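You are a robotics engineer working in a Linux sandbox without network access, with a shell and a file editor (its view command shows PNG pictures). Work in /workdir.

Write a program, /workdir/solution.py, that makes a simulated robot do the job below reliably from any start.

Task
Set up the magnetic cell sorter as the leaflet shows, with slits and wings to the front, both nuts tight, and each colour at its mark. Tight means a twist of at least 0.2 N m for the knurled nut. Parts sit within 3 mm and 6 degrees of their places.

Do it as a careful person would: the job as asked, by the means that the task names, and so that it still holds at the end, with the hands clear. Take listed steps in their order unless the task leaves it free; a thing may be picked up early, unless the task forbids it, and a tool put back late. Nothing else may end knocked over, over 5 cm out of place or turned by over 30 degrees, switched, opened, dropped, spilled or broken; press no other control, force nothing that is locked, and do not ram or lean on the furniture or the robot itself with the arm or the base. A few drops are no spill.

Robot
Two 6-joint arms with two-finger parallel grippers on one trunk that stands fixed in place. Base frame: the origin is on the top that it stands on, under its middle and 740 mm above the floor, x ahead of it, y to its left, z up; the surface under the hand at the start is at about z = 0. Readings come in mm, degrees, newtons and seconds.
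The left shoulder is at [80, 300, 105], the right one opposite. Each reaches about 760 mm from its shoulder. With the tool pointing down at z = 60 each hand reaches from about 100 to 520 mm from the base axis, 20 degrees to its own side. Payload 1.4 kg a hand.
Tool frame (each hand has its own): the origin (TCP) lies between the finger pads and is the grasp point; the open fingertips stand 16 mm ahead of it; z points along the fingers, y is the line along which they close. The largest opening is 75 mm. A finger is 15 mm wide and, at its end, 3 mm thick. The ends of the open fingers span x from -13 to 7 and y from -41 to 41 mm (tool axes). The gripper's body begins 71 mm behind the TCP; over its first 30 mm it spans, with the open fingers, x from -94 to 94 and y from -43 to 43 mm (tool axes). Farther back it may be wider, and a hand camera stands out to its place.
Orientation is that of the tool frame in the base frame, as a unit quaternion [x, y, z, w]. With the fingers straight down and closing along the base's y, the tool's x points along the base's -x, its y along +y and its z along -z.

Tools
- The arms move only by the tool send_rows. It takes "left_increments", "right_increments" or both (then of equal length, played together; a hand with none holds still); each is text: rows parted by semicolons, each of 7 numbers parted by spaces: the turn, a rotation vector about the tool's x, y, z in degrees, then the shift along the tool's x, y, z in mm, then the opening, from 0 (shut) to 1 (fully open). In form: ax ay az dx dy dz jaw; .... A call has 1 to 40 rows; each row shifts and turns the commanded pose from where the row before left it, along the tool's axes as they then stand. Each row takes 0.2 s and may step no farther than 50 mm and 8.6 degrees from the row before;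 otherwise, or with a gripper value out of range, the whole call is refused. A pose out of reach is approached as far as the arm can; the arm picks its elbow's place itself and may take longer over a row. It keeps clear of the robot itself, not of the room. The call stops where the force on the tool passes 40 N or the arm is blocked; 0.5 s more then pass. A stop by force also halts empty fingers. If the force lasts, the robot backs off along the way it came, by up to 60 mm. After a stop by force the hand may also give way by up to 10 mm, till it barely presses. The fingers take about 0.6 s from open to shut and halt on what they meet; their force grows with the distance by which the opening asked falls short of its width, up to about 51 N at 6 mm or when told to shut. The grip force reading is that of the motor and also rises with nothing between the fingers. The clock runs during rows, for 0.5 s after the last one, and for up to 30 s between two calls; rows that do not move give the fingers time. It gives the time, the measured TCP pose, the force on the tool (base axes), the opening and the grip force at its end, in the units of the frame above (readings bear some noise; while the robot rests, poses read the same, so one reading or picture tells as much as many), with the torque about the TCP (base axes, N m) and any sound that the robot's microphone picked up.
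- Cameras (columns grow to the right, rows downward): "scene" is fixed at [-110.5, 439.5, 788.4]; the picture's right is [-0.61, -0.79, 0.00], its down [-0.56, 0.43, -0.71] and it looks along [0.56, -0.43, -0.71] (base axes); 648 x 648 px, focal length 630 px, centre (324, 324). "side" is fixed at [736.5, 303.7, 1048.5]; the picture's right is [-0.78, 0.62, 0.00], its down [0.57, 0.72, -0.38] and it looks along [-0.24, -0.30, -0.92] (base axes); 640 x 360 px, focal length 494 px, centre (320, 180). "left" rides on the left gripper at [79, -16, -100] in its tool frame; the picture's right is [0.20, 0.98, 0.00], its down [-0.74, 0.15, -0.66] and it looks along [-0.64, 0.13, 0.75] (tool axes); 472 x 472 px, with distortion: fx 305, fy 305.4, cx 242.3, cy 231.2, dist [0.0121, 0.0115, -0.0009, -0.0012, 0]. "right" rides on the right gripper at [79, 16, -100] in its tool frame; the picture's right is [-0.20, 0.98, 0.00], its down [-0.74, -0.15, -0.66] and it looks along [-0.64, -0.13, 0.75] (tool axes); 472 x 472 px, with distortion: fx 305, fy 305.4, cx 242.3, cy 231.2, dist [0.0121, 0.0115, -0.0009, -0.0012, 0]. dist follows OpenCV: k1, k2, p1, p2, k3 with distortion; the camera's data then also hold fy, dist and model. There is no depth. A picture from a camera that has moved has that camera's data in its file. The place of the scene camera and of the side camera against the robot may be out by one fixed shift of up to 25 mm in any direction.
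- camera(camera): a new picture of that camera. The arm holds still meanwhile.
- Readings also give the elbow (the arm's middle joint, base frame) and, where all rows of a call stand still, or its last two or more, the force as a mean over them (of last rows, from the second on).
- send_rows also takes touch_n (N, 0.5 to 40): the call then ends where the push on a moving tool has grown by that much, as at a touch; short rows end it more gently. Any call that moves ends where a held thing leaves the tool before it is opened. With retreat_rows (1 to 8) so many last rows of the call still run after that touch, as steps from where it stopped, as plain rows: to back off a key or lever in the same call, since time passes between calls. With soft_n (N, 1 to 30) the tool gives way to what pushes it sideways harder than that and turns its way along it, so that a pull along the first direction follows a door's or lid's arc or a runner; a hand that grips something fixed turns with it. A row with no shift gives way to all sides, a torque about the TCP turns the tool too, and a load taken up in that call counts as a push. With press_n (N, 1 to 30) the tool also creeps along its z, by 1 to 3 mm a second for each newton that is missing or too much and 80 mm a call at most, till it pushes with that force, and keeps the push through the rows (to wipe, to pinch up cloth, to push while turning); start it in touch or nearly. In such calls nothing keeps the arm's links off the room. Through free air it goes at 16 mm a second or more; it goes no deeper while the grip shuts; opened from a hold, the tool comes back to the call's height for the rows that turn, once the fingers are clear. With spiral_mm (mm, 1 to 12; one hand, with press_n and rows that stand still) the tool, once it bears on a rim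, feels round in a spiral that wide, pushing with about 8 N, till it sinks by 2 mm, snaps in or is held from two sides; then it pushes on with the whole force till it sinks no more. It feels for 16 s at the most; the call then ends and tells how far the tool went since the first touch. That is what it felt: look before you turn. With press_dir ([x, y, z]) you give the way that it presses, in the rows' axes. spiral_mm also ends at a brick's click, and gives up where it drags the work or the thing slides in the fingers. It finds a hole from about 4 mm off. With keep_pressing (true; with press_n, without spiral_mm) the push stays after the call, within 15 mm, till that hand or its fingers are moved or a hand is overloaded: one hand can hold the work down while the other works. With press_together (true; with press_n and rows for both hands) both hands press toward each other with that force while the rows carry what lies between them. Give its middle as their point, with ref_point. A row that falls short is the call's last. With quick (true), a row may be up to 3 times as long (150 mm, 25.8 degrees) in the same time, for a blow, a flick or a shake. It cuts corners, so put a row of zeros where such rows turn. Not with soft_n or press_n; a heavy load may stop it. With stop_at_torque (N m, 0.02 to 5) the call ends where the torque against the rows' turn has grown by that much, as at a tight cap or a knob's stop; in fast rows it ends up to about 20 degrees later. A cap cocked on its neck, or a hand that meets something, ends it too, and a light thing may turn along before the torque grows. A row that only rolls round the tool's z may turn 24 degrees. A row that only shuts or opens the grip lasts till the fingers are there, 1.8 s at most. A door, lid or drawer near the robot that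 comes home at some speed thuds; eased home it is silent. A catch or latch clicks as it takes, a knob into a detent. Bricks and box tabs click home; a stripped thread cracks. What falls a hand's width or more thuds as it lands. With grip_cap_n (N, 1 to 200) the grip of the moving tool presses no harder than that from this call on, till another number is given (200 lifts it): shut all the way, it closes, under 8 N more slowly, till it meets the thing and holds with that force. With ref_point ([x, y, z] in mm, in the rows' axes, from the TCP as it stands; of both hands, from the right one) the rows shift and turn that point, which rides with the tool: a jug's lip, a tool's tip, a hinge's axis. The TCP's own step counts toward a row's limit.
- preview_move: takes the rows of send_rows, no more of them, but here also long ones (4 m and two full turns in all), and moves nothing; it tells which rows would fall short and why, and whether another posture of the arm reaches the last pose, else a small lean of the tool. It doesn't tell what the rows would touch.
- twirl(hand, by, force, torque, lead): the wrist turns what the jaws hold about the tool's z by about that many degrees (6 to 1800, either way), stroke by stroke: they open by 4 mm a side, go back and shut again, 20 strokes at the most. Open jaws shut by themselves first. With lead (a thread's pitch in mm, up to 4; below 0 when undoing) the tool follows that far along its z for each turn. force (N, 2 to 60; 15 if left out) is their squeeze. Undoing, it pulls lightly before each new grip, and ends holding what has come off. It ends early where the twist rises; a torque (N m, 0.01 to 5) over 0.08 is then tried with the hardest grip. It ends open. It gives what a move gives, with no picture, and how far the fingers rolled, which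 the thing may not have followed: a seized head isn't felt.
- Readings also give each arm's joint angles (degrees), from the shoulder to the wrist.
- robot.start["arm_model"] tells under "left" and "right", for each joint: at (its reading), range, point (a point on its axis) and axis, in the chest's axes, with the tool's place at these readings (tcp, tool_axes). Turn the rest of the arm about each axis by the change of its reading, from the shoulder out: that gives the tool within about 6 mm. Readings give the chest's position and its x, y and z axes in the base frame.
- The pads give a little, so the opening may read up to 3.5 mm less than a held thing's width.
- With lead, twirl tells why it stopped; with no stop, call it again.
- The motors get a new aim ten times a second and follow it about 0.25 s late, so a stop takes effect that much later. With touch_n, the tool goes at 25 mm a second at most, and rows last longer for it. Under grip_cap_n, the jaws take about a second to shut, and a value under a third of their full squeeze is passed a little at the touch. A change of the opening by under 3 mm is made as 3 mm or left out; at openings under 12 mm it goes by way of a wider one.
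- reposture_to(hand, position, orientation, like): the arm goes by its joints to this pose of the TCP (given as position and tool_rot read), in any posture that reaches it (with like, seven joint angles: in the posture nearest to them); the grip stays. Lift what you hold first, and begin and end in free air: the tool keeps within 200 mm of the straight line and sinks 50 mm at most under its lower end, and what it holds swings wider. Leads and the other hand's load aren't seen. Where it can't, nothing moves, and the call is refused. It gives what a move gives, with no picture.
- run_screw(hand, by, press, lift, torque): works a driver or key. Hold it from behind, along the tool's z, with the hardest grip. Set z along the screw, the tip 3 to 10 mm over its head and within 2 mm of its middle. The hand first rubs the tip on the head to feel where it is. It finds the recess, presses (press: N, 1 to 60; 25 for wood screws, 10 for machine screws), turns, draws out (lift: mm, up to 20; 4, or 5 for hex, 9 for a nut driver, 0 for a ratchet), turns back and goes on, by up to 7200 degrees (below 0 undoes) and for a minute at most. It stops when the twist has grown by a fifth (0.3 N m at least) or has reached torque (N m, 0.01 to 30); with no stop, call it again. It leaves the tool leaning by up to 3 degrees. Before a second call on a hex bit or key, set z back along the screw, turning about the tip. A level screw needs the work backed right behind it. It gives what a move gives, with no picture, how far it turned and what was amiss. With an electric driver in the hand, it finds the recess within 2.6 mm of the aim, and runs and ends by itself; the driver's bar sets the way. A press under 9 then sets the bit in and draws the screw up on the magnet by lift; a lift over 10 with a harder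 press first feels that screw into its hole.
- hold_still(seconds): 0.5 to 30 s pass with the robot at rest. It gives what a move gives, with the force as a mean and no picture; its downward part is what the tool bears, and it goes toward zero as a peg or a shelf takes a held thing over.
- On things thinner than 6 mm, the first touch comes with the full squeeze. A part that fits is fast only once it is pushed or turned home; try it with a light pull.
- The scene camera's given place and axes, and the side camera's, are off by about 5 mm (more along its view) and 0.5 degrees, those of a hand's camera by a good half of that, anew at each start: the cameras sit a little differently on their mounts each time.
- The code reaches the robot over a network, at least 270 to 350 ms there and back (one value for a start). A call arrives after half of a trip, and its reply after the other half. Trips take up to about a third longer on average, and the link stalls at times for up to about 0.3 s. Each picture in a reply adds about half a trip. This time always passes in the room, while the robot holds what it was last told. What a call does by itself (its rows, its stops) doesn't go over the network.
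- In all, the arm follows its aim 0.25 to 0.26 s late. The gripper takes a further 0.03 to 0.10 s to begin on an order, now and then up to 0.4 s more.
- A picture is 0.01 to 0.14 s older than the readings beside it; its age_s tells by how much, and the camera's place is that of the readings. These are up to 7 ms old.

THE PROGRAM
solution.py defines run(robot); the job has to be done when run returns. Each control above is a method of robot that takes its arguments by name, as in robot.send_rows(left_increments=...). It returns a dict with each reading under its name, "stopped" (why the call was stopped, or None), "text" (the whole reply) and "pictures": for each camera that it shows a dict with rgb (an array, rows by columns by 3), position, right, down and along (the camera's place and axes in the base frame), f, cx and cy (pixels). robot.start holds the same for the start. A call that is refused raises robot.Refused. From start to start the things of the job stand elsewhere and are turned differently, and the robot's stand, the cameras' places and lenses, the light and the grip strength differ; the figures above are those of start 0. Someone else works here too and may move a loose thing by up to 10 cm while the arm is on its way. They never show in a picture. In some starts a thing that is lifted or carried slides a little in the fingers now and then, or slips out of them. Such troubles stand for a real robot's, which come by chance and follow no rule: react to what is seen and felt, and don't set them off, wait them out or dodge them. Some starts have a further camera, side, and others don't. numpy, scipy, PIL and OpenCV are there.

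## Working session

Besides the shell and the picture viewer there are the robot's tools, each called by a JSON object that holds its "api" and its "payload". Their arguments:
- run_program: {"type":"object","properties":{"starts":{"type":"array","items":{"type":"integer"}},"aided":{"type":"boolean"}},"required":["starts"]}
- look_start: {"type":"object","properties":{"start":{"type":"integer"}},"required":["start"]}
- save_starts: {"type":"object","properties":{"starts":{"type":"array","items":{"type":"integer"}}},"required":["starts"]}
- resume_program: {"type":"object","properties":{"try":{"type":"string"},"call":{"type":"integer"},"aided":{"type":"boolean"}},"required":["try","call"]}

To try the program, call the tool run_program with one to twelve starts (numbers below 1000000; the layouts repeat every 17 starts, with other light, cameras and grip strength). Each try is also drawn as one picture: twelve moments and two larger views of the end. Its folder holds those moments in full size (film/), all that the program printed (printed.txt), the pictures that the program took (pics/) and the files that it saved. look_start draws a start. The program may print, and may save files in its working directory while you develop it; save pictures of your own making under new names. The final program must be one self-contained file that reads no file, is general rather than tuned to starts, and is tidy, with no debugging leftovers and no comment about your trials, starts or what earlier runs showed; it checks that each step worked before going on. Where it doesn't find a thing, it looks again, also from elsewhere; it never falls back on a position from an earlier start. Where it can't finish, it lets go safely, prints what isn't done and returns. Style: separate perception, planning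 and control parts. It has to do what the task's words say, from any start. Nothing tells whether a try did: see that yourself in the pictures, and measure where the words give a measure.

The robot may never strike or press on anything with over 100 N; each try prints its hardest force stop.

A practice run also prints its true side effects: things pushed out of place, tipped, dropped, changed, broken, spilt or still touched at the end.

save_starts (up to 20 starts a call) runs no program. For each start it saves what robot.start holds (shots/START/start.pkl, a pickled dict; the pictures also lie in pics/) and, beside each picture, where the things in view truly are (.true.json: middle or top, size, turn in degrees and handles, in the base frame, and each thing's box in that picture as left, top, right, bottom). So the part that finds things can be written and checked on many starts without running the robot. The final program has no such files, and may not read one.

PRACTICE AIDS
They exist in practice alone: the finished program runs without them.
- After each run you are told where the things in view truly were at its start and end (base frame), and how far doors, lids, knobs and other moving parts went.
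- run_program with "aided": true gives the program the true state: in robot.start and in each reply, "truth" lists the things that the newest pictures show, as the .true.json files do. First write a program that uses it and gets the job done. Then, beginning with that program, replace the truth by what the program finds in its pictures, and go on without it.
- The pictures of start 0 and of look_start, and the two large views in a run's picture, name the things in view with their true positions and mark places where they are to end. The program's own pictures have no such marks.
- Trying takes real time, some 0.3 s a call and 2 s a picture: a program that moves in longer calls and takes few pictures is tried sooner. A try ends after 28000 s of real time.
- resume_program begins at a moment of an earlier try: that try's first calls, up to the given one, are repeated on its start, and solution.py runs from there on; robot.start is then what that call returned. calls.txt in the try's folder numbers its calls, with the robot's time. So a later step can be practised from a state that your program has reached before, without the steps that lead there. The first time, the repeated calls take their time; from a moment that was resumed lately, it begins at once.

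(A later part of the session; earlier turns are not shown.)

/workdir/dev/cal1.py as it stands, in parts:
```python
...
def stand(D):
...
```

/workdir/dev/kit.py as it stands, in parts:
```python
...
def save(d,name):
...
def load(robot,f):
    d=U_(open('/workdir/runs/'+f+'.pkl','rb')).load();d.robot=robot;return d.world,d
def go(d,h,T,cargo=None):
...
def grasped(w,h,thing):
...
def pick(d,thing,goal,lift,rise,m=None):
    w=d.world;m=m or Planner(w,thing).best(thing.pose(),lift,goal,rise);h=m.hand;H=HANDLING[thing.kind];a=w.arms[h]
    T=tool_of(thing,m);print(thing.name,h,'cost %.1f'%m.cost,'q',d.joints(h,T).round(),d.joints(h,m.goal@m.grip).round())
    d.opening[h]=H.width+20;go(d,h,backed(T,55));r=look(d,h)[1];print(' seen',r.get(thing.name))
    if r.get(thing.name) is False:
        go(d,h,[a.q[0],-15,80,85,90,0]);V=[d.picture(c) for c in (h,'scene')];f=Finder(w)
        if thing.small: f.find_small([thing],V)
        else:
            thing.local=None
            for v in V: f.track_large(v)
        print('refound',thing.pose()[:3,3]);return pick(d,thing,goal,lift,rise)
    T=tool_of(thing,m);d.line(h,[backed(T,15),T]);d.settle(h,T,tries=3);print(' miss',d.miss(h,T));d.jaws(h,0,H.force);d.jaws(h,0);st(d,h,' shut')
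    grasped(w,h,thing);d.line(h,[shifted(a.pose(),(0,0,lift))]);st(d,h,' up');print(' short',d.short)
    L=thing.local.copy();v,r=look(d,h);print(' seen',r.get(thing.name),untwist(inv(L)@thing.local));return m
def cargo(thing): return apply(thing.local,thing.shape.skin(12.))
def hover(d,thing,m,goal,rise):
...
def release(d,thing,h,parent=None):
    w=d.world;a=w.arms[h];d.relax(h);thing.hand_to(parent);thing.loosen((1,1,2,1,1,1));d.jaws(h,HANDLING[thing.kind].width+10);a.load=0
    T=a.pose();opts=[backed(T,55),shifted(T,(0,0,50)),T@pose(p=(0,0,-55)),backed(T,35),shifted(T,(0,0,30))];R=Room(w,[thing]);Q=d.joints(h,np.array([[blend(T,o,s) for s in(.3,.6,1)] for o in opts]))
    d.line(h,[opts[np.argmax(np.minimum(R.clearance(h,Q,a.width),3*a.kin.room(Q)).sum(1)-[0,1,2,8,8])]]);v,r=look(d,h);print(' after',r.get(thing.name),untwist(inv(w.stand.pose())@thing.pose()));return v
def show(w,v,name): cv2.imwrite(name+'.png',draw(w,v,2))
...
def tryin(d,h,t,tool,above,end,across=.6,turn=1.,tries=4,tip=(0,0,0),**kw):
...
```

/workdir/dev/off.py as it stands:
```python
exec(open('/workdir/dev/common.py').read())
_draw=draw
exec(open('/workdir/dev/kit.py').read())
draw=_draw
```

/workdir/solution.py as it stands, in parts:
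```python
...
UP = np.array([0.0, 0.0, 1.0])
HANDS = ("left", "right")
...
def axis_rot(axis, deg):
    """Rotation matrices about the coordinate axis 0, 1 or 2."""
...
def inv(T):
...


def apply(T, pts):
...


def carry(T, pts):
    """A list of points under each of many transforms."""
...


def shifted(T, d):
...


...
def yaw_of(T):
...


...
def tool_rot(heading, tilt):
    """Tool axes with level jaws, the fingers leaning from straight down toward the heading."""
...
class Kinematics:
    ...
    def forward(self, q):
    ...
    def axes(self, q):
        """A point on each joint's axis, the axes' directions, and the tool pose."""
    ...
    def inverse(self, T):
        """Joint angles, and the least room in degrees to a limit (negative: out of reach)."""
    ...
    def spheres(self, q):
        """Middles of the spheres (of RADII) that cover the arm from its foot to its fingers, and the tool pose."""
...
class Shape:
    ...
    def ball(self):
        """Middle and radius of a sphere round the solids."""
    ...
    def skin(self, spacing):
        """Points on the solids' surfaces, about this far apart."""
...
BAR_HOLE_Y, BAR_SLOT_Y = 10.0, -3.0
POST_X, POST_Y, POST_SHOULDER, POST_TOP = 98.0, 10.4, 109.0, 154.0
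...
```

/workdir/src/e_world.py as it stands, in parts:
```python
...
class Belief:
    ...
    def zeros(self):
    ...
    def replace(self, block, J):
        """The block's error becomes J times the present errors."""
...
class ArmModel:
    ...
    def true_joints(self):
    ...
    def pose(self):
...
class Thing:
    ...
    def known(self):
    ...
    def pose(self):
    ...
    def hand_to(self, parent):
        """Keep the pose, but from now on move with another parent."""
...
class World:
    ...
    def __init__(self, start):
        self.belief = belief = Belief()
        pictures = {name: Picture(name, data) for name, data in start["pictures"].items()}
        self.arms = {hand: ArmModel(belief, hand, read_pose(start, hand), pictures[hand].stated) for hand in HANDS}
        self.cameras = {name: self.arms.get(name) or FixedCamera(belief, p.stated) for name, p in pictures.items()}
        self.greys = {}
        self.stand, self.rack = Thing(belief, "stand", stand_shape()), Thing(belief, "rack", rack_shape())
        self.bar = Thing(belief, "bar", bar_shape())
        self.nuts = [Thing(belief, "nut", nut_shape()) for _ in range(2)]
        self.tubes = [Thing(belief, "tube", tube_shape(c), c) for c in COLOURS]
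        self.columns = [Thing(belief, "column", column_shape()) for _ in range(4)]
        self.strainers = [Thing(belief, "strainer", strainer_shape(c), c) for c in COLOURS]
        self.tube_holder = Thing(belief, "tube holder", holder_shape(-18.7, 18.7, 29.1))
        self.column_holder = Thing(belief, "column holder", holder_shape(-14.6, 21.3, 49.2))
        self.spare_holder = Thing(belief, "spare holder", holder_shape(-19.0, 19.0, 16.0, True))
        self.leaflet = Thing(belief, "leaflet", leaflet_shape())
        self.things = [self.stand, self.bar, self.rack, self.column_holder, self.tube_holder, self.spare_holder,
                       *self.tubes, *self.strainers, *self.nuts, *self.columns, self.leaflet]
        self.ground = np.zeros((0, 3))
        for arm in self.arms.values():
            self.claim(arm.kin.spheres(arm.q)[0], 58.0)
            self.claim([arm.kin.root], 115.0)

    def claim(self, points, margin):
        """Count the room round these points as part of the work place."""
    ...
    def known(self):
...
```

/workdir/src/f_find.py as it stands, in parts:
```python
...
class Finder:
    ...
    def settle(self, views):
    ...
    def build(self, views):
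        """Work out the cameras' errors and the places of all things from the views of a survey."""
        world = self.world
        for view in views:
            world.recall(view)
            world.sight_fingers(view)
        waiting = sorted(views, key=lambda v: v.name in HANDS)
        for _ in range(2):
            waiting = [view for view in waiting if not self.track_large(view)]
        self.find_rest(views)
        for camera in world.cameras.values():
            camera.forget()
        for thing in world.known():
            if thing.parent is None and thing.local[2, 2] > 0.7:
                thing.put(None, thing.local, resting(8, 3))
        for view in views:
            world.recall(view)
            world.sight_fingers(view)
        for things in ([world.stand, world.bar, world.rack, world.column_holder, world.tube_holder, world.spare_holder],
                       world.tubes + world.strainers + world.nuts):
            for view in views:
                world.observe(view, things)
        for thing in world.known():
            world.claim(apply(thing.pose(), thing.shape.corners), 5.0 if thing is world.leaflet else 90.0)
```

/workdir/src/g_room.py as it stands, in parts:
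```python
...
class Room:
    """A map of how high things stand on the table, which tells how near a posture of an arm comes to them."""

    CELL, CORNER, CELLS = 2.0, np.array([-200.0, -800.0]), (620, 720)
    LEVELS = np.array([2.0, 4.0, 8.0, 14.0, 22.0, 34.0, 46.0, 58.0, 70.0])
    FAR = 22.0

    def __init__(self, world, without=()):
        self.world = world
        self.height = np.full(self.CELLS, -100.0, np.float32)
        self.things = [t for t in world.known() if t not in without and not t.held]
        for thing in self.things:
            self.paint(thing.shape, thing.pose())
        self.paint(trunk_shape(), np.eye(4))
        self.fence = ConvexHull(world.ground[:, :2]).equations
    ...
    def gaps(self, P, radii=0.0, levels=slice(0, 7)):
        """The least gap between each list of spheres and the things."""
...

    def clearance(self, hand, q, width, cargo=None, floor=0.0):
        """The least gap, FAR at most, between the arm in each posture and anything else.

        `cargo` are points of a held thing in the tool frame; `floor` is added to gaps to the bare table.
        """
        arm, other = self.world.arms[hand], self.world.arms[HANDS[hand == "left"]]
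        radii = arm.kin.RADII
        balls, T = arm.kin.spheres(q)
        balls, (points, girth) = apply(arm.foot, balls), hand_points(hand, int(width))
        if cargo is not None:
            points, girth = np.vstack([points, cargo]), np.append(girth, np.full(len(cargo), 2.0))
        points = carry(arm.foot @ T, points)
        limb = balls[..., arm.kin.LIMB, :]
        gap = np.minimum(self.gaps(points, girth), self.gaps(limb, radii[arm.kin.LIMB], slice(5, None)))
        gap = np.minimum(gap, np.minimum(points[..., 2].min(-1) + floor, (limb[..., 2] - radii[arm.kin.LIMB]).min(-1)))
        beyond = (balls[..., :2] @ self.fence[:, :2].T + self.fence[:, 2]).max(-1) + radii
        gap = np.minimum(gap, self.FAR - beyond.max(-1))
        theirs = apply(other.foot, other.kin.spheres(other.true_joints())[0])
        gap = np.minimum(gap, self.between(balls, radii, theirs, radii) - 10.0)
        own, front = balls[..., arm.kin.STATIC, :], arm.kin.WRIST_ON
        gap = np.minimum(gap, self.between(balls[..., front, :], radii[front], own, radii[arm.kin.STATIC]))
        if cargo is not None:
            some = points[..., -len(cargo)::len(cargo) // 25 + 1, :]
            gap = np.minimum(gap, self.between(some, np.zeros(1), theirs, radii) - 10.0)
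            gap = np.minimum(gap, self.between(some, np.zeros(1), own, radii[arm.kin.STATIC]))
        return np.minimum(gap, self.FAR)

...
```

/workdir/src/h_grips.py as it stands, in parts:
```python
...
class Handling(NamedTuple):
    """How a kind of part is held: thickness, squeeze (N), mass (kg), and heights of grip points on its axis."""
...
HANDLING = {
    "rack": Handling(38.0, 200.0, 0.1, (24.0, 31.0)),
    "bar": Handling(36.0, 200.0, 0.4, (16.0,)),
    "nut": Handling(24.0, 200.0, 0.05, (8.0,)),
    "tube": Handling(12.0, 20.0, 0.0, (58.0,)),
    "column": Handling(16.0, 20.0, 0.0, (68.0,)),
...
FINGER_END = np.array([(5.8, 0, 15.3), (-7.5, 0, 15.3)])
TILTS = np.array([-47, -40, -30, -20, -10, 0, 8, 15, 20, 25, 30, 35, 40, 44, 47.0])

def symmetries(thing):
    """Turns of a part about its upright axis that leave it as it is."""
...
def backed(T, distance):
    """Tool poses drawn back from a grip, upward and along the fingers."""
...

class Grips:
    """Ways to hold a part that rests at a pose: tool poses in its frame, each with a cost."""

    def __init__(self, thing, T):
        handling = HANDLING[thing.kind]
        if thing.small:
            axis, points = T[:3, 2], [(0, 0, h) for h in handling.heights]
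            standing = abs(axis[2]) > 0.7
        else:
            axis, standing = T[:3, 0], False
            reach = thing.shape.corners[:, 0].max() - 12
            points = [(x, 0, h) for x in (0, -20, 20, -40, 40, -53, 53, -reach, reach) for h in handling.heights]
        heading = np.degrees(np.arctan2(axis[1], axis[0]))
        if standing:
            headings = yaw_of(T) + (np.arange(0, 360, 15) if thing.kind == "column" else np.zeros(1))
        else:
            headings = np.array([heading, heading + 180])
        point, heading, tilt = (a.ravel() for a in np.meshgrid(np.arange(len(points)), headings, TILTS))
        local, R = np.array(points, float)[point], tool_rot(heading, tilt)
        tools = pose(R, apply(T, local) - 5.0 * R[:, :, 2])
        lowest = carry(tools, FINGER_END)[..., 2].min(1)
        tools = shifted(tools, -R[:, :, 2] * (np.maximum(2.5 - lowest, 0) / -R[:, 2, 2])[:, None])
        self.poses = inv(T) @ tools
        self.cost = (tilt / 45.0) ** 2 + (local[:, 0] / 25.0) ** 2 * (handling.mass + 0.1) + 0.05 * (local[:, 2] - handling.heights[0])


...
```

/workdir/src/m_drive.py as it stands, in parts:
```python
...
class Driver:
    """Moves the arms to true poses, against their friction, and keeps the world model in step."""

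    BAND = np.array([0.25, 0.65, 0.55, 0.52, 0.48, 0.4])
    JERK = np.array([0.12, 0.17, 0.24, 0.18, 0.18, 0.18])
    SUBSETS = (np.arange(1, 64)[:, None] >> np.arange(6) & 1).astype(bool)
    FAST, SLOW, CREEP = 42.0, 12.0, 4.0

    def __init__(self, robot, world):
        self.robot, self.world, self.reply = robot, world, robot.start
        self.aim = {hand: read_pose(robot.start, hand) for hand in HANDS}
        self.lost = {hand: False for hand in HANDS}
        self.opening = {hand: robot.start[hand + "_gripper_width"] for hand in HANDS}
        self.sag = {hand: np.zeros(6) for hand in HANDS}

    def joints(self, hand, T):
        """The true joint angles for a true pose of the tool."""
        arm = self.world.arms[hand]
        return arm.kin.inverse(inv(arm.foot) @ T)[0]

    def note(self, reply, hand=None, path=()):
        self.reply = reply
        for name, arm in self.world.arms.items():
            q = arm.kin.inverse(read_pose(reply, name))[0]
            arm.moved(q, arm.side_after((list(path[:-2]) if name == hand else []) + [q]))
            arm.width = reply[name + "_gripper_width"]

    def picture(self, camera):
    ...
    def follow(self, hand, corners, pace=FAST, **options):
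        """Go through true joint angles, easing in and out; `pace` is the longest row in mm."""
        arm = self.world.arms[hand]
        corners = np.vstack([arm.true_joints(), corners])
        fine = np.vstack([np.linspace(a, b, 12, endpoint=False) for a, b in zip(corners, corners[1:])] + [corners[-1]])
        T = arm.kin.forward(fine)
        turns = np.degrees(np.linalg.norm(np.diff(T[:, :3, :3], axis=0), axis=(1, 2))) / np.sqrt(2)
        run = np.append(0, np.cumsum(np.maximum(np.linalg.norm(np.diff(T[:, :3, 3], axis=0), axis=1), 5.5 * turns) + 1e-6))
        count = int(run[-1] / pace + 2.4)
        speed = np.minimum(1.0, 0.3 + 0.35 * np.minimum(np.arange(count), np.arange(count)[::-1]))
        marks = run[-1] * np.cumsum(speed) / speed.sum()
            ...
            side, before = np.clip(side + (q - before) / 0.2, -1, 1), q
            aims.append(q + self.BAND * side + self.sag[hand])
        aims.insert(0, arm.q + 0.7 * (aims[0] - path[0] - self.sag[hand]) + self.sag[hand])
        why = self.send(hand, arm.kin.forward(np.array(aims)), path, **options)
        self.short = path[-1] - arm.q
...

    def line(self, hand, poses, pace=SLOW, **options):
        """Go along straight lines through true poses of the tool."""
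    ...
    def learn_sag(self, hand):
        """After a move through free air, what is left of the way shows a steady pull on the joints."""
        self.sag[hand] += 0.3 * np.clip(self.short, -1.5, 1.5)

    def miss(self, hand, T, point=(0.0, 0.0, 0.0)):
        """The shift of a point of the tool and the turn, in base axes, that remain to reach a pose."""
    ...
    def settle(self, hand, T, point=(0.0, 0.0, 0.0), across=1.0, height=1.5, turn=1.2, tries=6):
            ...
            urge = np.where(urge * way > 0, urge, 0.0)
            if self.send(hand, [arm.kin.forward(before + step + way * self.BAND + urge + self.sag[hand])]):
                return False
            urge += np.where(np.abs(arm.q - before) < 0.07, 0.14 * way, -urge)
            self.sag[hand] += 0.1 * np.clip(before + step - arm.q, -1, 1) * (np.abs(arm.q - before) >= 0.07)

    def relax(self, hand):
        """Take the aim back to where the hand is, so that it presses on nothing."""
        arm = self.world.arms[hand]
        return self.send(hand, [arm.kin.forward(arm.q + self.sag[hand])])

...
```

```bash
cd /workdir && python3 - <<'E'
p='/workdir/src/m_drive.py';s=open(p).read()
s=s.replace('''    SUBSETS =''','''    STIFFNESS = np.radians([80.0, 80.0, 80.0, 5.0, 5.0, 5.0])
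    SUBSETS =''')
s=s.replace('''        self.sag = {hand: np.zeros(6) for hand in HANDS}
''','''        self.sag = {hand: np.zeros(6) for hand in HANDS}
        self.force = {hand: (np.zeros(3), np.zeros(3)) for hand in HANDS}

    def lead(self, hand, q):
        """How far the aim must lead the joints for the hand to exert its force at its point of the tool."""
        force, point = self.force[hand]
        at, along, T = self.world.arms[hand].kin.axes(q)
        return self.sag[hand] + np.cross(along, apply(T, point) - at) @ force / 1000.0 / self.STIFFNESS

    def lag(self, hand):
        """How far the joints stand from where the aim should have brought them."""
        arm = self.world.arms[hand]
        return arm.kin.inverse(self.aim[hand])[0] - arm.q - self.lead(hand, arm.q)
''')
s=s.replace('''            aims.append(q + self.BAND * side + self.sag[hand])
        aims.insert(0, arm.q + 0.7 * (aims[0] - path[0] - self.sag[hand]) + self.sag[hand])
''','''            aims.append(q + self.BAND * side + self.lead(hand, q))
        aims.insert(0, arm.q + 0.7 * self.BAND * np.clip((path[0] - arm.q) / 0.2, -1, 1) + self.lead(hand, arm.q))
''')
s=s.replace('''        self.sag[hand] += 0.3 * np.clip(self.short, -1.5, 1.5)
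''','''        self.sag[hand] += 0.3 * np.clip(self.short, -1.0, 1.0) + self.short - np.clip(self.short, -0.8, 0.8)
''')
s=s.replace("way * self.BAND + urge + self.sag[hand])])","way * self.BAND + urge + self.lead(hand, before))])")
s=s.replace('''            self.sag[hand] += 0.1 * np.clip(before + step - arm.q, -1, 1) * (np.abs(arm.q - before) >= 0.07)
''','''            self.sag[hand] += 0.2 * np.clip(before + step - arm.q, -2, 2) * (np.abs(arm.q - before) >= 0.07)
''')
s=s.replace("arm.kin.forward(arm.q + self.sag[hand])","arm.kin.forward(arm.q + self.lead(hand, arm.q))")
open(p,'w').write(s)

p='/workdir/src/h_grips.py';s=open(p).read()
s=s.replace('Handling(38.0, 200.0, 0.1,','Handling(38.0, 200.0, 0.05,').replace('Handling(36.0, 200.0, 0.4,','Handling(36.0, 200.0, 0.28,')
s=s.replace("TILTS = np.array([-47, -40, -30,","TILTS = np.array([-42, -36, -28,")
a=s.index("class Grips:")
s=s[:a]+'''class Grips(NamedTuple):
    """Ways to hold a part: tool poses in its frame, each with a cost."""
    poses: np.ndarray
    cost: np.ndarray

    def cheapest(self, extra, count):
        cost = self.cost + extra
        keep = np.argsort(cost)[:min(count, np.isfinite(cost).sum())]
        return Grips(self.poses[keep], cost[keep]), keep


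def grips_for(thing, T):
    """The grips with level jaws for a part that rests at a pose."""
    handling = HANDLING[thing.kind]
    if thing.small:
        axis, points = T[:3, 2], [(0, 0, h) for h in handling.heights]
    else:
        axis, reach = T[:3, 0], thing.shape.corners[:, 0].max() - 12
        points = [(x, 0, h) for x in (0, -20, 20, -40, 40, -53, 53, -reach, reach) for h in handling.heights]
    if abs(axis[2]) > 0.7:
        headings = yaw_of(T) + (np.arange(0, 360, 15) if thing.kind == "column" else np.zeros(1))
    else:
        headings = np.degrees(np.arctan2(axis[1], axis[0])) + np.array([0.0, 180.0])
    point, heading, tilt = (a.ravel() for a in np.meshgrid(np.arange(len(points)), headings, TILTS))
    local, R = np.array(points, float)[point], tool_rot(heading, tilt)
    tools = pose(R, apply(T, local) - 5.0 * R[:, :, 2])
    lowest = carry(tools, FINGER_END)[..., 2].min(1)
    tools = shifted(tools, -R[:, :, 2] * (np.maximum(2.5 - lowest, 0) / -R[:, 2, 2])[:, None])
    cost = ((tilt - 15.0) / 40.0) ** 2 + (local[:, 0] / 25.0) ** 2 * (2 * handling.mass + 0.05)
    return Grips(inv(T) @ tools, cost + 0.05 * np.abs(local[:, 2] - handling.heights[0]))


class Move(NamedTuple):
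    """One pick and put: the hand, the tool's pose in the part's frame, and where the part goes."""
    cost: float
    hand: str
    grip: np.ndarray
    goal: np.ndarray
    final: bool


class Planner:
    """Chooses hand and grip to take a part to a goal, by way of the table if one grip does not do."""

    HOVER, LIFT, DETOUR = 55.0, 30.0, 3.0

    def __init__(self, world, thing):
        self.world, self.thing = world, thing
        self.room, self.without = Room(world), Room(world, [thing])
        self.handling, self.turns = HANDLING[thing.kind], symmetries(thing)

    def rate(self, hand, T, grips, rise, taking, thorough=True):
        """For each grip, the least cost over the part's symmetries at a pose T, and which symmetry gives it."""
        arm = self.world.arms[hand]
        tools = (T[..., None, :, :] @ self.turns)[..., None, :, :, :] @ grips.poses[:, None]
        between = [backed(tools, self.HOVER) if taking else shifted(tools, (0, 0, rise / 2))] if thorough else []
        q, room = arm.kin.inverse(inv(arm.foot) @ np.stack([tools, *between, shifted(tools, (0, 0, rise))]))
        room = room.min(0) - 20.0 * np.abs(tools[..., 2, 1]) - 14.0 * self.handling.mass
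        cost = 4.0 / np.maximum(room - 2.0, 1e-3) + ((q[0, ..., 4] - 90) / 60) ** 2 + (q[0, ..., 5] / 130) ** 2
        fit = (room > 3.5) & (np.abs(tools[..., 2, 1]) < 0.2)
        cost[~fit] = np.inf
        if thorough and fit.any():
            room, spare = (self.room, 20) if taking else (self.without, 9)
            gap = room.clearance(hand, q[:, fit], self.handling.width + spare, floor=6.0, alone=True).min(0)
            cost[fit] += np.where(gap > 1.9, 8.0 / np.maximum(gap, 1.0), np.inf)
        return cost.min(-1), cost.argmin(-1)

    def takes(self, hand, T, lift):
        """The grips that can take the part from T, the costs of taking included."""
        grips = grips_for(self.thing, T)
        cost, turn = self.rate(hand, T, grips, lift, True)
        grips, keep = grips.cheapest(cost, len(cost))
        return grips, self.turns[turn[keep]]

    def direct(self, takes, goal, rise, final):
        moves = []
        for hand, (grips, turns) in takes.items():
            if len(turns):
                put, turn = self.rate(hand, goal, grips, rise, False)
                cost = grips.cost + (2.0 if final else 1.0) * put
                k = cost.argmin()
                moves.append(Move(cost[k], hand, turns[k] @ grips.poses[k], goal @ self.turns[turn[k]] @ inv(turns[k]), final))
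        return min((m for m in moves if np.isfinite(m.cost)), key=lambda m: m.cost, default=None)

    def postures(self):
        """How the part can rest on the table, each with the turns that make a difference."""
        kind, found = self.thing.kind, []
        if kind not in ("tube", "column"):
            found.append((np.eye(4), np.arange(0, {"bar": 360, "rack": 180}.get(kind, 1), 20)))
        if self.thing.small and kind != "column" and self.thing.pose()[2, 2] < 0.7:
            lying = pose(axis_rot(1, 90), (-self.thing.shape.ball()[0][2], 0, self.handling.width / 2))
            found.append((lying, np.arange(0, 360, 30)))
        return found

    def free_places(self, posture, yaws):
        """Poses of the part on the bare table, well clear of everything else."""
        spots = np.mgrid[80:620:40, -620:420:40, 0:1].reshape(3, -1).T
        places = (pose(axis_rot(2, yaws)[:, None], spots) @ posture).reshape(-1, 4, 4)
        points = carry(places, self.thing.shape.skin(20.0)) * (1, 1, 0)
        edge = ConvexHull(self.world.table[:, :2]).equations
        on_table = (points[..., :2] @ edge[:, :2].T + edge[:, 2]).max((1, 2)) < 0
        return places[on_table & (self.without.gaps(points) > 21.0)]

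    def detour(self, takes, goal, rise):
        """The best first move of two, and the cost of both."""
        options = []
        for posture, yaws in self.postures():
            places, grips = self.free_places(posture, yaws), grips_for(self.thing, posture)
            first = second = np.full(len(places), np.inf)
            for hand in HANDS:
                some = Grips(takes[hand][0].poses[:40], takes[hand][0].cost[:40])
                if len(some.cost):
                    first = np.minimum(first, (self.rate(hand, places, some, self.LIFT, False, False)[0] + some.cost).min(-1))
                some = grips.cheapest(2.0 * self.rate(hand, goal, grips, rise, False)[0], 20)[0]
                if len(some.cost):
                    second = np.minimum(second, (self.rate(hand, places, some, self.LIFT, True, False)[0] + some.cost).min(-1))
            crowded = -0.02 * self.without.gaps(carry(places, self.thing.shape.corners) * (1, 1, 0), levels=slice(None))
            options += [(cost, T) for cost, T in zip(first + second + crowded, places) if np.isfinite(cost)]
        best = (np.inf, None)
        for tried, (_, place) in enumerate(sorted(options, key=lambda option: option[0])[:30]):
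            if tried >= 5 and best[1] is not None:
                break
            move = self.direct(takes, place, self.LIFT, False)
            rest = move and self.direct({hand: self.takes(hand, place, self.LIFT) for hand in HANDS}, goal, rise, True)
            if rest and move.cost + rest.cost < best[0]:
                best = (move.cost + rest.cost, move)
        return best

    def best(self, lift, goal, rise):
        """The next move toward the goal, or None; `lift` and `rise` are the straight ways up at its two ends."""
        takes = {hand: self.takes(hand, self.thing.pose(), lift) for hand in HANDS}
        move = self.direct(takes, goal, rise, True)
        if move is None or move.cost > 11.0:
            cost, first = self.detour(takes, goal, rise)
            if first is not None and (move is None or cost + self.DETOUR < move.cost + 3.0):
                return first
        return move
'''
open(p,'w').write(s)

p='/workdir/src/g_room.py';s=open(p).read()
s=s.replace("def clearance(self, hand, q, width, cargo=None, floor=0.0):","def clearance(self, hand, q, width, cargo=None, floor=0.0, alone=False):")
s=s.replace('''`floor` is added to gaps to the bare table.
''','''`floor` is added to gaps to the bare table;
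        with `alone` the other arm is taken to make way.
''')
s=s.replace('''        theirs = apply(other.foot, other.kin.spheres(other.true_joints())[0])
        gap = np.minimum(gap, self.between(balls, radii, theirs, radii) - 10.0)
''','''        theirs = apply(other.foot, other.kin.spheres(other.true_joints())[0])[:2 if alone else None]
        gap = np.minimum(gap, self.between(balls, radii, theirs, radii[:len(theirs)]) - self.APART)
''').replace("theirs, radii) - 10.0)","theirs, radii[:len(theirs)]) - self.APART)").replace("    FAR = 22.0\n","    FAR, APART = 22.0, 20.0\n")
open(p,'w').write(s)

p='/workdir/src/e_world.py';s=open(p).read()
s=s.replace('''        self.ground = np.zeros((0, 3))
''','''        self.ground = np.zeros((0, 3))
        self.table = np.array([(x, y, 0.0) for x in (20, 100) for y in (-395, 395)])
''')
open(p,'w').write(s)
p='/workdir/src/f_find.py';s=open(p).read()
s=s.replace('''            world.claim(apply(thing.pose(), thing.shape.corners), 5.0 if thing is world.leaflet else 90.0)
''','''            corners = apply(thing.pose(), thing.shape.corners)
            world.claim(corners, 5.0 if thing is world.leaflet else 90.0)
            world.table = np.vstack([world.table, corners])
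''')
open(p,'w').write(s)

p='/workdir/dev/kit.py';s=open(p).read()
s=s.replace("d.robot=robot;return d.world,d","""d.robot=robot;w=d.world
    if not hasattr(d,'force'): d.force={h:(np.zeros(3),np.zeros(3)) for h in HANDS}
    if not hasattr(w,'table'): w.table=np.vstack([[(x,y,0) for x in(20,100) for y in(-395,395)]]+[apply(t.pose(),t.shape.corners) for t in w.known()])
    return w,d""")
s=s.replace("Planner(w,thing).best(thing.pose(),lift,goal,rise)","Planner(w,thing).best(lift,goal,rise)")
s=s.replace("    d.opening[h]=H.width+20;go(","    park(d,HANDS[h=='left']);d.opening[h]=H.width+20;go(")
s=s.replace("grasped(w,h,thing);d.line","grasped(w,h,thing);d.force[h]=(9.81*H.mass*UP,apply(thing.local,thing.shape.ball()[0]));d.relax(h);d.line")
s=s.replace("a=w.arms[h];d.relax(h);thing.hand_to(parent)","a=w.arms[h];d.force[h]=(np.zeros(3),np.zeros(3));d.relax(h);thing.hand_to(parent)")
s+='''
def park(d,h):
    q=np.array([0,-15,80,85,90,0.]);a=d.world.arms[h]
    if h=='right': q[0]=-40
    if np.abs(a.true_joints()-q).max()>3: go(d,h,q)
def lay(d,t,m):
    w=d.world;h=m.hand;tool=lambda z:shifted(m.goal,(0,0,z))@inv(t.local)
    go(d,h,tool(30),cargo(t));print(' short',d.short,d.sag[h]);d.line(h,[tool(5)]);d.settle(h,tool(5),across=3,tries=3);d.line(h,[tool(-2)],d.CREEP);print(' laid',d.miss(h,tool(0)));release(d,t,h)
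'''
open(p,'w').write(s)
E
cat > /tmp/p3.py <<'E'
exec(open('/workdir/dev/off.py').read())
w,d=load(None,'012_start13/tubes')
t=w.bar;goal=w.stand.pose()@pose(p=(0,POST_Y-BAR_HOLE_Y,POST_SHOULDER))
for k in range(2):
    t0=time.time();m=Planner(w,t).best(40,goal,60);print(time.time()-t0,m.cost,m.hand,m.final,m.goal[:3,3],yaw_of(m.goal),d.joints(m.hand,t.pose()@m.grip),d.joints(m.hand,m.goal@m.grip),m.grip[:3,3]);t.local=m.goal
E
OMP_NUM_THREADS=1 python3 /tmp/p3.py
cat > dev/x4.py <<'E'
def run(robot):
    w,d=load(robot,'012_start13/tubes');t=w.bar
    for k in range(3):
        goal=w.stand.pose()@pose(p=(0,POST_Y-BAR_HOLE_Y,POST_SHOULDER))
        m=pick(d,t,goal,40,60);h=m.hand
        if m.final: break
        lay(d,t,m)
    tool,v=hover(d,t,m,goal,55);show(w,v,'bar');print(d.sag[h],d.miss(h,tool(55)));save(d,'barhover')
    if np.abs(d.miss(h,tool(55))).max()<4 and tryin(d,h,t,tool,47.5,-1,.6,.4): show(w,release(d,t,h,w.stand),'bar2');save(d,'bar')
E
cat src/[a-m]_*.py dev/kit.py dev/x4.py > solution.py
```

```text
0.7376425266265869 4.370187566992588 left False [160. -20.   0.] 80.0 [ 60.52  -2.76 131.36  52.1   97.45  91.03] [ 74.2   20.27 104.57  48.42  85.79 -25.44] [ 0.69 -0.01 20.95]
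0.10518693923950195 4.69794581492168 right True [ 356.47 -172.25  109.12] -6.333357652356682 [ 69.06  -6.5  137.37  20.04  83.29  -8.83] [ 28.19  -3.91 109.51  50.52 105.79  31.07] [-2.5   0.   20.33]
```

```bash
cd /workdir && wc -l src/*.py dev/*.py && cat dev/kit.py dev/x4.py
```

```text
   198 src/a_kin.py
   161 src/b_shape.py
   148 src/c_parts.py
   114 src/d_picture.py
   457 src/e_world.py
   318 src/f_find.py
   168 src/g_room.py
   171 src/h_grips.py
   153 src/m_drive.py
     7 dev/cache.py
    40 dev/cal1.py
    75 dev/cal2.py
    57 dev/cal_common.py
    22 dev/col.py
    79 dev/common.py
    38 dev/devlib.py
    48 dev/dims.py
    34 dev/e1.py
    38 dev/e2.py
    25 dev/e3.py
    37 dev/e4.py
    22 dev/e5.py
    22 dev/err1.py
    36 dev/err2.py
    46 dev/fing.py
    18 dev/fitkin.py
     9 dev/fr1.py
   104 dev/kit.py
    24 dev/kp.py
    29 dev/layouts.py
    24 dev/m1.py
    24 dev/m2.py
    13 dev/mont.py
     4 dev/off.py
    12 dev/prior.py
     6 dev/sv.py
    17 dev/t1.py
     7 dev/t2.py
    18 dev/t_kin.py
     4 dev/tri.py
    22 dev/x1.py
    12 dev/x2.py
    15 dev/x3.py
     9 dev/x4.py
    12 dev/zoom.py
  2897 total
import pickle, os, time
np.set_printoptions(precision=2,suppress=True,linewidth=200)
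def survey(robot):
    w=World(robot.start);d=Driver(robot,w);V=[w.view(n,p) for n,p in robot.start['pictures'].items()]
    for h in HANDS:
        a=w.arms[h];q=a.true_joints();d.follow(h,[q+(0,-25,0,0,0,0),[q[0],-15,80,85,90,0]]);d.resync(h)
    V+=[d.picture(c) for c in w.cameras if c not in HANDS]
    for h in HANDS:
        a=w.arms[h];q0=a.q[0]
        P=[[0,-20,90,85,55,87],[20,20,50,85,51,87],[45,-5,77,83,51,87],[30,-15,80,85,90,0],[45,-5,77,83,129,-87],[80,-15,90,85,129,-87]]
        if q0<-30: P=[[-70,-5,77,83,51,87],[-40,-5,77,83,51,87]]+P
        for p in P:
            d.follow(h,[p]);d.learn_sag(h);V.append(d.picture(h))
        d.follow(h,[[q0,-15,80,85,90,0]])
    Finder(w).build(V)
    for h,a in w.arms.items():
        q=a.kin.inverse(read_pose(d.reply,h))[0];a.moved(q,a.side);a.width=75.
    return w,d
def save(d,name):
    r,rep=d.robot,d.reply;d.robot=None;d.reply={k:v for k,v in rep.items() if k!='pictures'}
    pickle.dump(d,open(name+'.pkl','wb'),) if 0 else open(name+'.pkl','wb').write(dumps(d));d.robot=r;print('saved',name,'t',rep['time_s'])
class P_(pickle.Pickler):
    def persistent_id(s,o): return o.__name__ if isinstance(o,type) and globals().get(o.__name__) is o else None
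class U_(pickle.Unpickler):
    def persistent_load(s,n): return globals()[n]
def dumps(o):
    import io;b=io.BytesIO();P_(b).dump(o);return b.getvalue()
def load(robot,f):
    d=U_(open('/workdir/runs/'+f+'.pkl','rb')).load();d.robot=robot;w=d.world
    if not hasattr(d,'force'): d.force={h:(np.zeros(3),np.zeros(3)) for h in HANDS}
    if not hasattr(w,'table'): w.table=np.vstack([[(x,y,0) for x in(20,100) for y in(-395,395)]]+[apply(t.pose(),t.shape.corners) for t in w.known()])
    return w,d
def go(d,h,T,cargo=None):
    w=d.world;a=w.arms[h];q=d.joints(h,T) if np.ndim(T)==2 else np.array(T,float)
    way=Router(Room(w),h,max(a.width,d.opening[h]),cargo).find(a.true_joints(),q)
    if way is None or a.kin.room(q)<0: raise Trouble('no way %s %s'%(q,Room(w).clearance(h,q,a.width,cargo)))
    why=d.follow(h,way);d.learn_sag(h)
    if why: print('STOP',why)
def look(d,h,things=None):
    w=d.world;v=d.picture(h);w.recall(v);w.sight_fingers(v);r=w.observe(v,things or w.things);return v,{t.name:x for t,x in r.items() if x is not None}
def st(d,h,tag=''):
    r=d.reply;print(tag,'t%.0f'%r['time_s'],d.world.arms[h].pose()[:3,3],'F',r[h+'_wrist_force'],'M',r[h+'_torque'],'w',r[h+'_gripper_width'],r[h+'_grip_force'],*[l for l in r['text'].split('\n') if not l.startswith(('left_','right_','chest','time','left joints','right joints'))])
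def tool_of(thing,m): return thing.pose()@m.grip
def grasped(w,h,thing):
    a=w.arms[h];thing.hand_to(a);L=thing.local
    H=HANDLING[thing.kind];P=apply(L,(0,0,H.heights[0])) if thing.small else None
    y=np.array([0,1.,0])
    if thing.small:
        z=unit(L[:3,2]*(1,0,1));R=from_rotvec(np.degrees(np.cross(L[:3,2],z)))@L[:3,:3];p=P*(1,0,1)-R@(0,0,H.heights[0])
    else:
        s=np.sign(L[1,1]);R=from_rotvec(np.degrees(np.cross(L[:3,1],s*y)))@L[:3,:3];c=apply(inv(L),(0,0,5.))*(1,0,1);p=apply(L,c)*(1,0,1)-R@c
    print(' grip shift',p-L[:3,3],rotvec(R@L[:3,:3].T))
    thing.put(a,pose(R,p),(0.9,0.3,0.9,0.4,1.5,0.4));a.load=H.mass
def pick(d,thing,goal,lift,rise,m=None):
    w=d.world;m=m or Planner(w,thing).best(lift,goal,rise);h=m.hand;H=HANDLING[thing.kind];a=w.arms[h]
    T=tool_of(thing,m);print(thing.name,h,'cost %.1f'%m.cost,'q',d.joints(h,T).round(),d.joints(h,m.goal@m.grip).round())
    park(d,HANDS[h=='left']);d.opening[h]=H.width+20;go(d,h,backed(T,55));r=look(d,h)[1];print(' seen',r.get(thing.name))
    if r.get(thing.name) is False:
        go(d,h,[a.q[0],-15,80,85,90,0]);V=[d.picture(c) for c in (h,'scene')];f=Finder(w)
        if thing.small: f.find_small([thing],V)
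        else:
            thing.local=None
            for v in V: f.track_large(v)
        print('refound',thing.pose()[:3,3]);return pick(d,thing,goal,lift,rise)
    T=tool_of(thing,m);d.line(h,[backed(T,15),T]);d.settle(h,T,tries=3);print(' miss',d.miss(h,T));d.jaws(h,0,H.force);d.jaws(h,0);st(d,h,' shut')
    grasped(w,h,thing);d.force[h]=(9.81*H.mass*UP,apply(thing.local,thing.shape.ball()[0]));d.relax(h);d.line(h,[shifted(a.pose(),(0,0,lift))]);st(d,h,' up');print(' short',d.short)
    L=thing.local.copy();v,r=look(d,h);print(' seen',r.get(thing.name),untwist(inv(L)@thing.local));return m
def cargo(thing): return apply(thing.local,thing.shape.skin(12.))
def hover(d,thing,m,goal,rise):
    w=d.world;h=m.hand;a=w.arms[h];rel=inv(w.stand.pose())@m.goal
    tool=lambda z:shifted(w.stand.pose()@rel,(0,0,z))@inv(thing.local)
    go(d,h,tool(rise),cargo(thing));d.settle(h,tool(rise),across=3,height=3,tries=2);L=thing.local.copy();v,r=look(d,h);print(' hover',r,untwist(inv(L)@thing.local))
    return tool,v
def release(d,thing,h,parent=None):
    w=d.world;a=w.arms[h];d.force[h]=(np.zeros(3),np.zeros(3));d.relax(h);thing.hand_to(parent);thing.loosen((1,1,2,1,1,1));d.jaws(h,HANDLING[thing.kind].width+10);a.load=0
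    T=a.pose();opts=[backed(T,55),shifted(T,(0,0,50)),T@pose(p=(0,0,-55)),backed(T,35),shifted(T,(0,0,30))];R=Room(w,[thing]);Q=d.joints(h,np.array([[blend(T,o,s) for s in(.3,.6,1)] for o in opts]))
    d.line(h,[opts[np.argmax(np.minimum(R.clearance(h,Q,a.width),3*a.kin.room(Q)).sum(1)-[0,1,2,8,8])]]);v,r=look(d,h);print(' after',r.get(thing.name),untwist(inv(w.stand.pose())@thing.pose()));return v
def show(w,v,name): cv2.imwrite(name+'.png',draw(w,v,2))
def draw(w,v,s=2):
    w.recall(v);p=v.picture;im=np.clip(p.rgb[...,::-1],0,255).astype(np.uint8);z=cv2.resize(im,None,fx=s,fy=s,interpolation=cv2.INTER_CUBIC);sc=w.screens(v)
    for t in w.known():
        A=inv(v.T)@t.pose();eye=inv(A)[:3,3];P=t.shape.outline(eye)[:,:3];X=apply(A,P)
        if not len(P): continue
        ok=w.clear(p,sc,X,t)&~t.shape.hides(eye,P,-.4)
        for u in p.project(X[ok]): cv2.circle(z,tuple(((u+.5)*s*16-8).astype(int)),12,(255,255,0) if t.kind!='column' else (255,0,255),-1,cv2.LINE_AA,4)
    return z

def tryin(d,h,t,tool,above,end,across=.6,turn=1.,tries=4,tip=(0,0,0),**kw):
    P=apply(t.local,tip)
    for k in range(tries):
        d.line(h,[tool(above)]);ok=d.settle(h,tool(above),P,across,1.2,turn,8);m0=d.miss(h,tool(above),P)
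        z=max(end,above-8);d.line(h,[tool(z)],3.);m1=d.miss(h,tool(z),P);F=d.reply[h+'_wrist_force']
        print('  try',ok,m0[:3],'->',m1[:3],F)
        if m1[2]>-3:
            d.line(h,[tool(end)],6.);m1=d.miss(h,tool(end),P);print('  end',m1,d.reply[h+'_wrist_force'],d.reply[h+'_torque'])
            if m1[2]>-4: return True

def park(d,h):
    q=np.array([0,-15,80,85,90,0.]);a=d.world.arms[h]
    if h=='right': q[0]=-40
    if np.abs(a.true_joints()-q).max()>3: go(d,h,q)
def lay(d,t,m):
    w=d.world;h=m.hand;tool=lambda z:shifted(m.goal,(0,0,z))@inv(t.local)
    go(d,h,tool(30),cargo(t));print(' short',d.short,d.sag[h]);d.line(h,[tool(5)]);d.settle(h,tool(5),across=3,tries=3);d.line(h,[tool(-2)],d.CREEP);print(' laid',d.miss(h,tool(0)));release(d,t,h)
def run(robot):
    w,d=load(robot,'012_start13/tubes');t=w.bar
    for k in range(3):
        goal=w.stand.pose()@pose(p=(0,POST_Y-BAR_HOLE_Y,POST_SHOULDER))
        m=pick(d,t,goal,40,60);h=m.hand
        if m.final: break
        lay(d,t,m)
    tool,v=hover(d,t,m,goal,55);show(w,v,'bar');print(d.sag[h],d.miss(h,tool(55)));save(d,'barhover')
    if np.abs(d.miss(h,tool(55))).max()<4 and tryin(d,h,t,tool,47.5,-1,.6,.4): show(w,release(d,t,h,w.stand),'bar2');save(d,'bar')
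```

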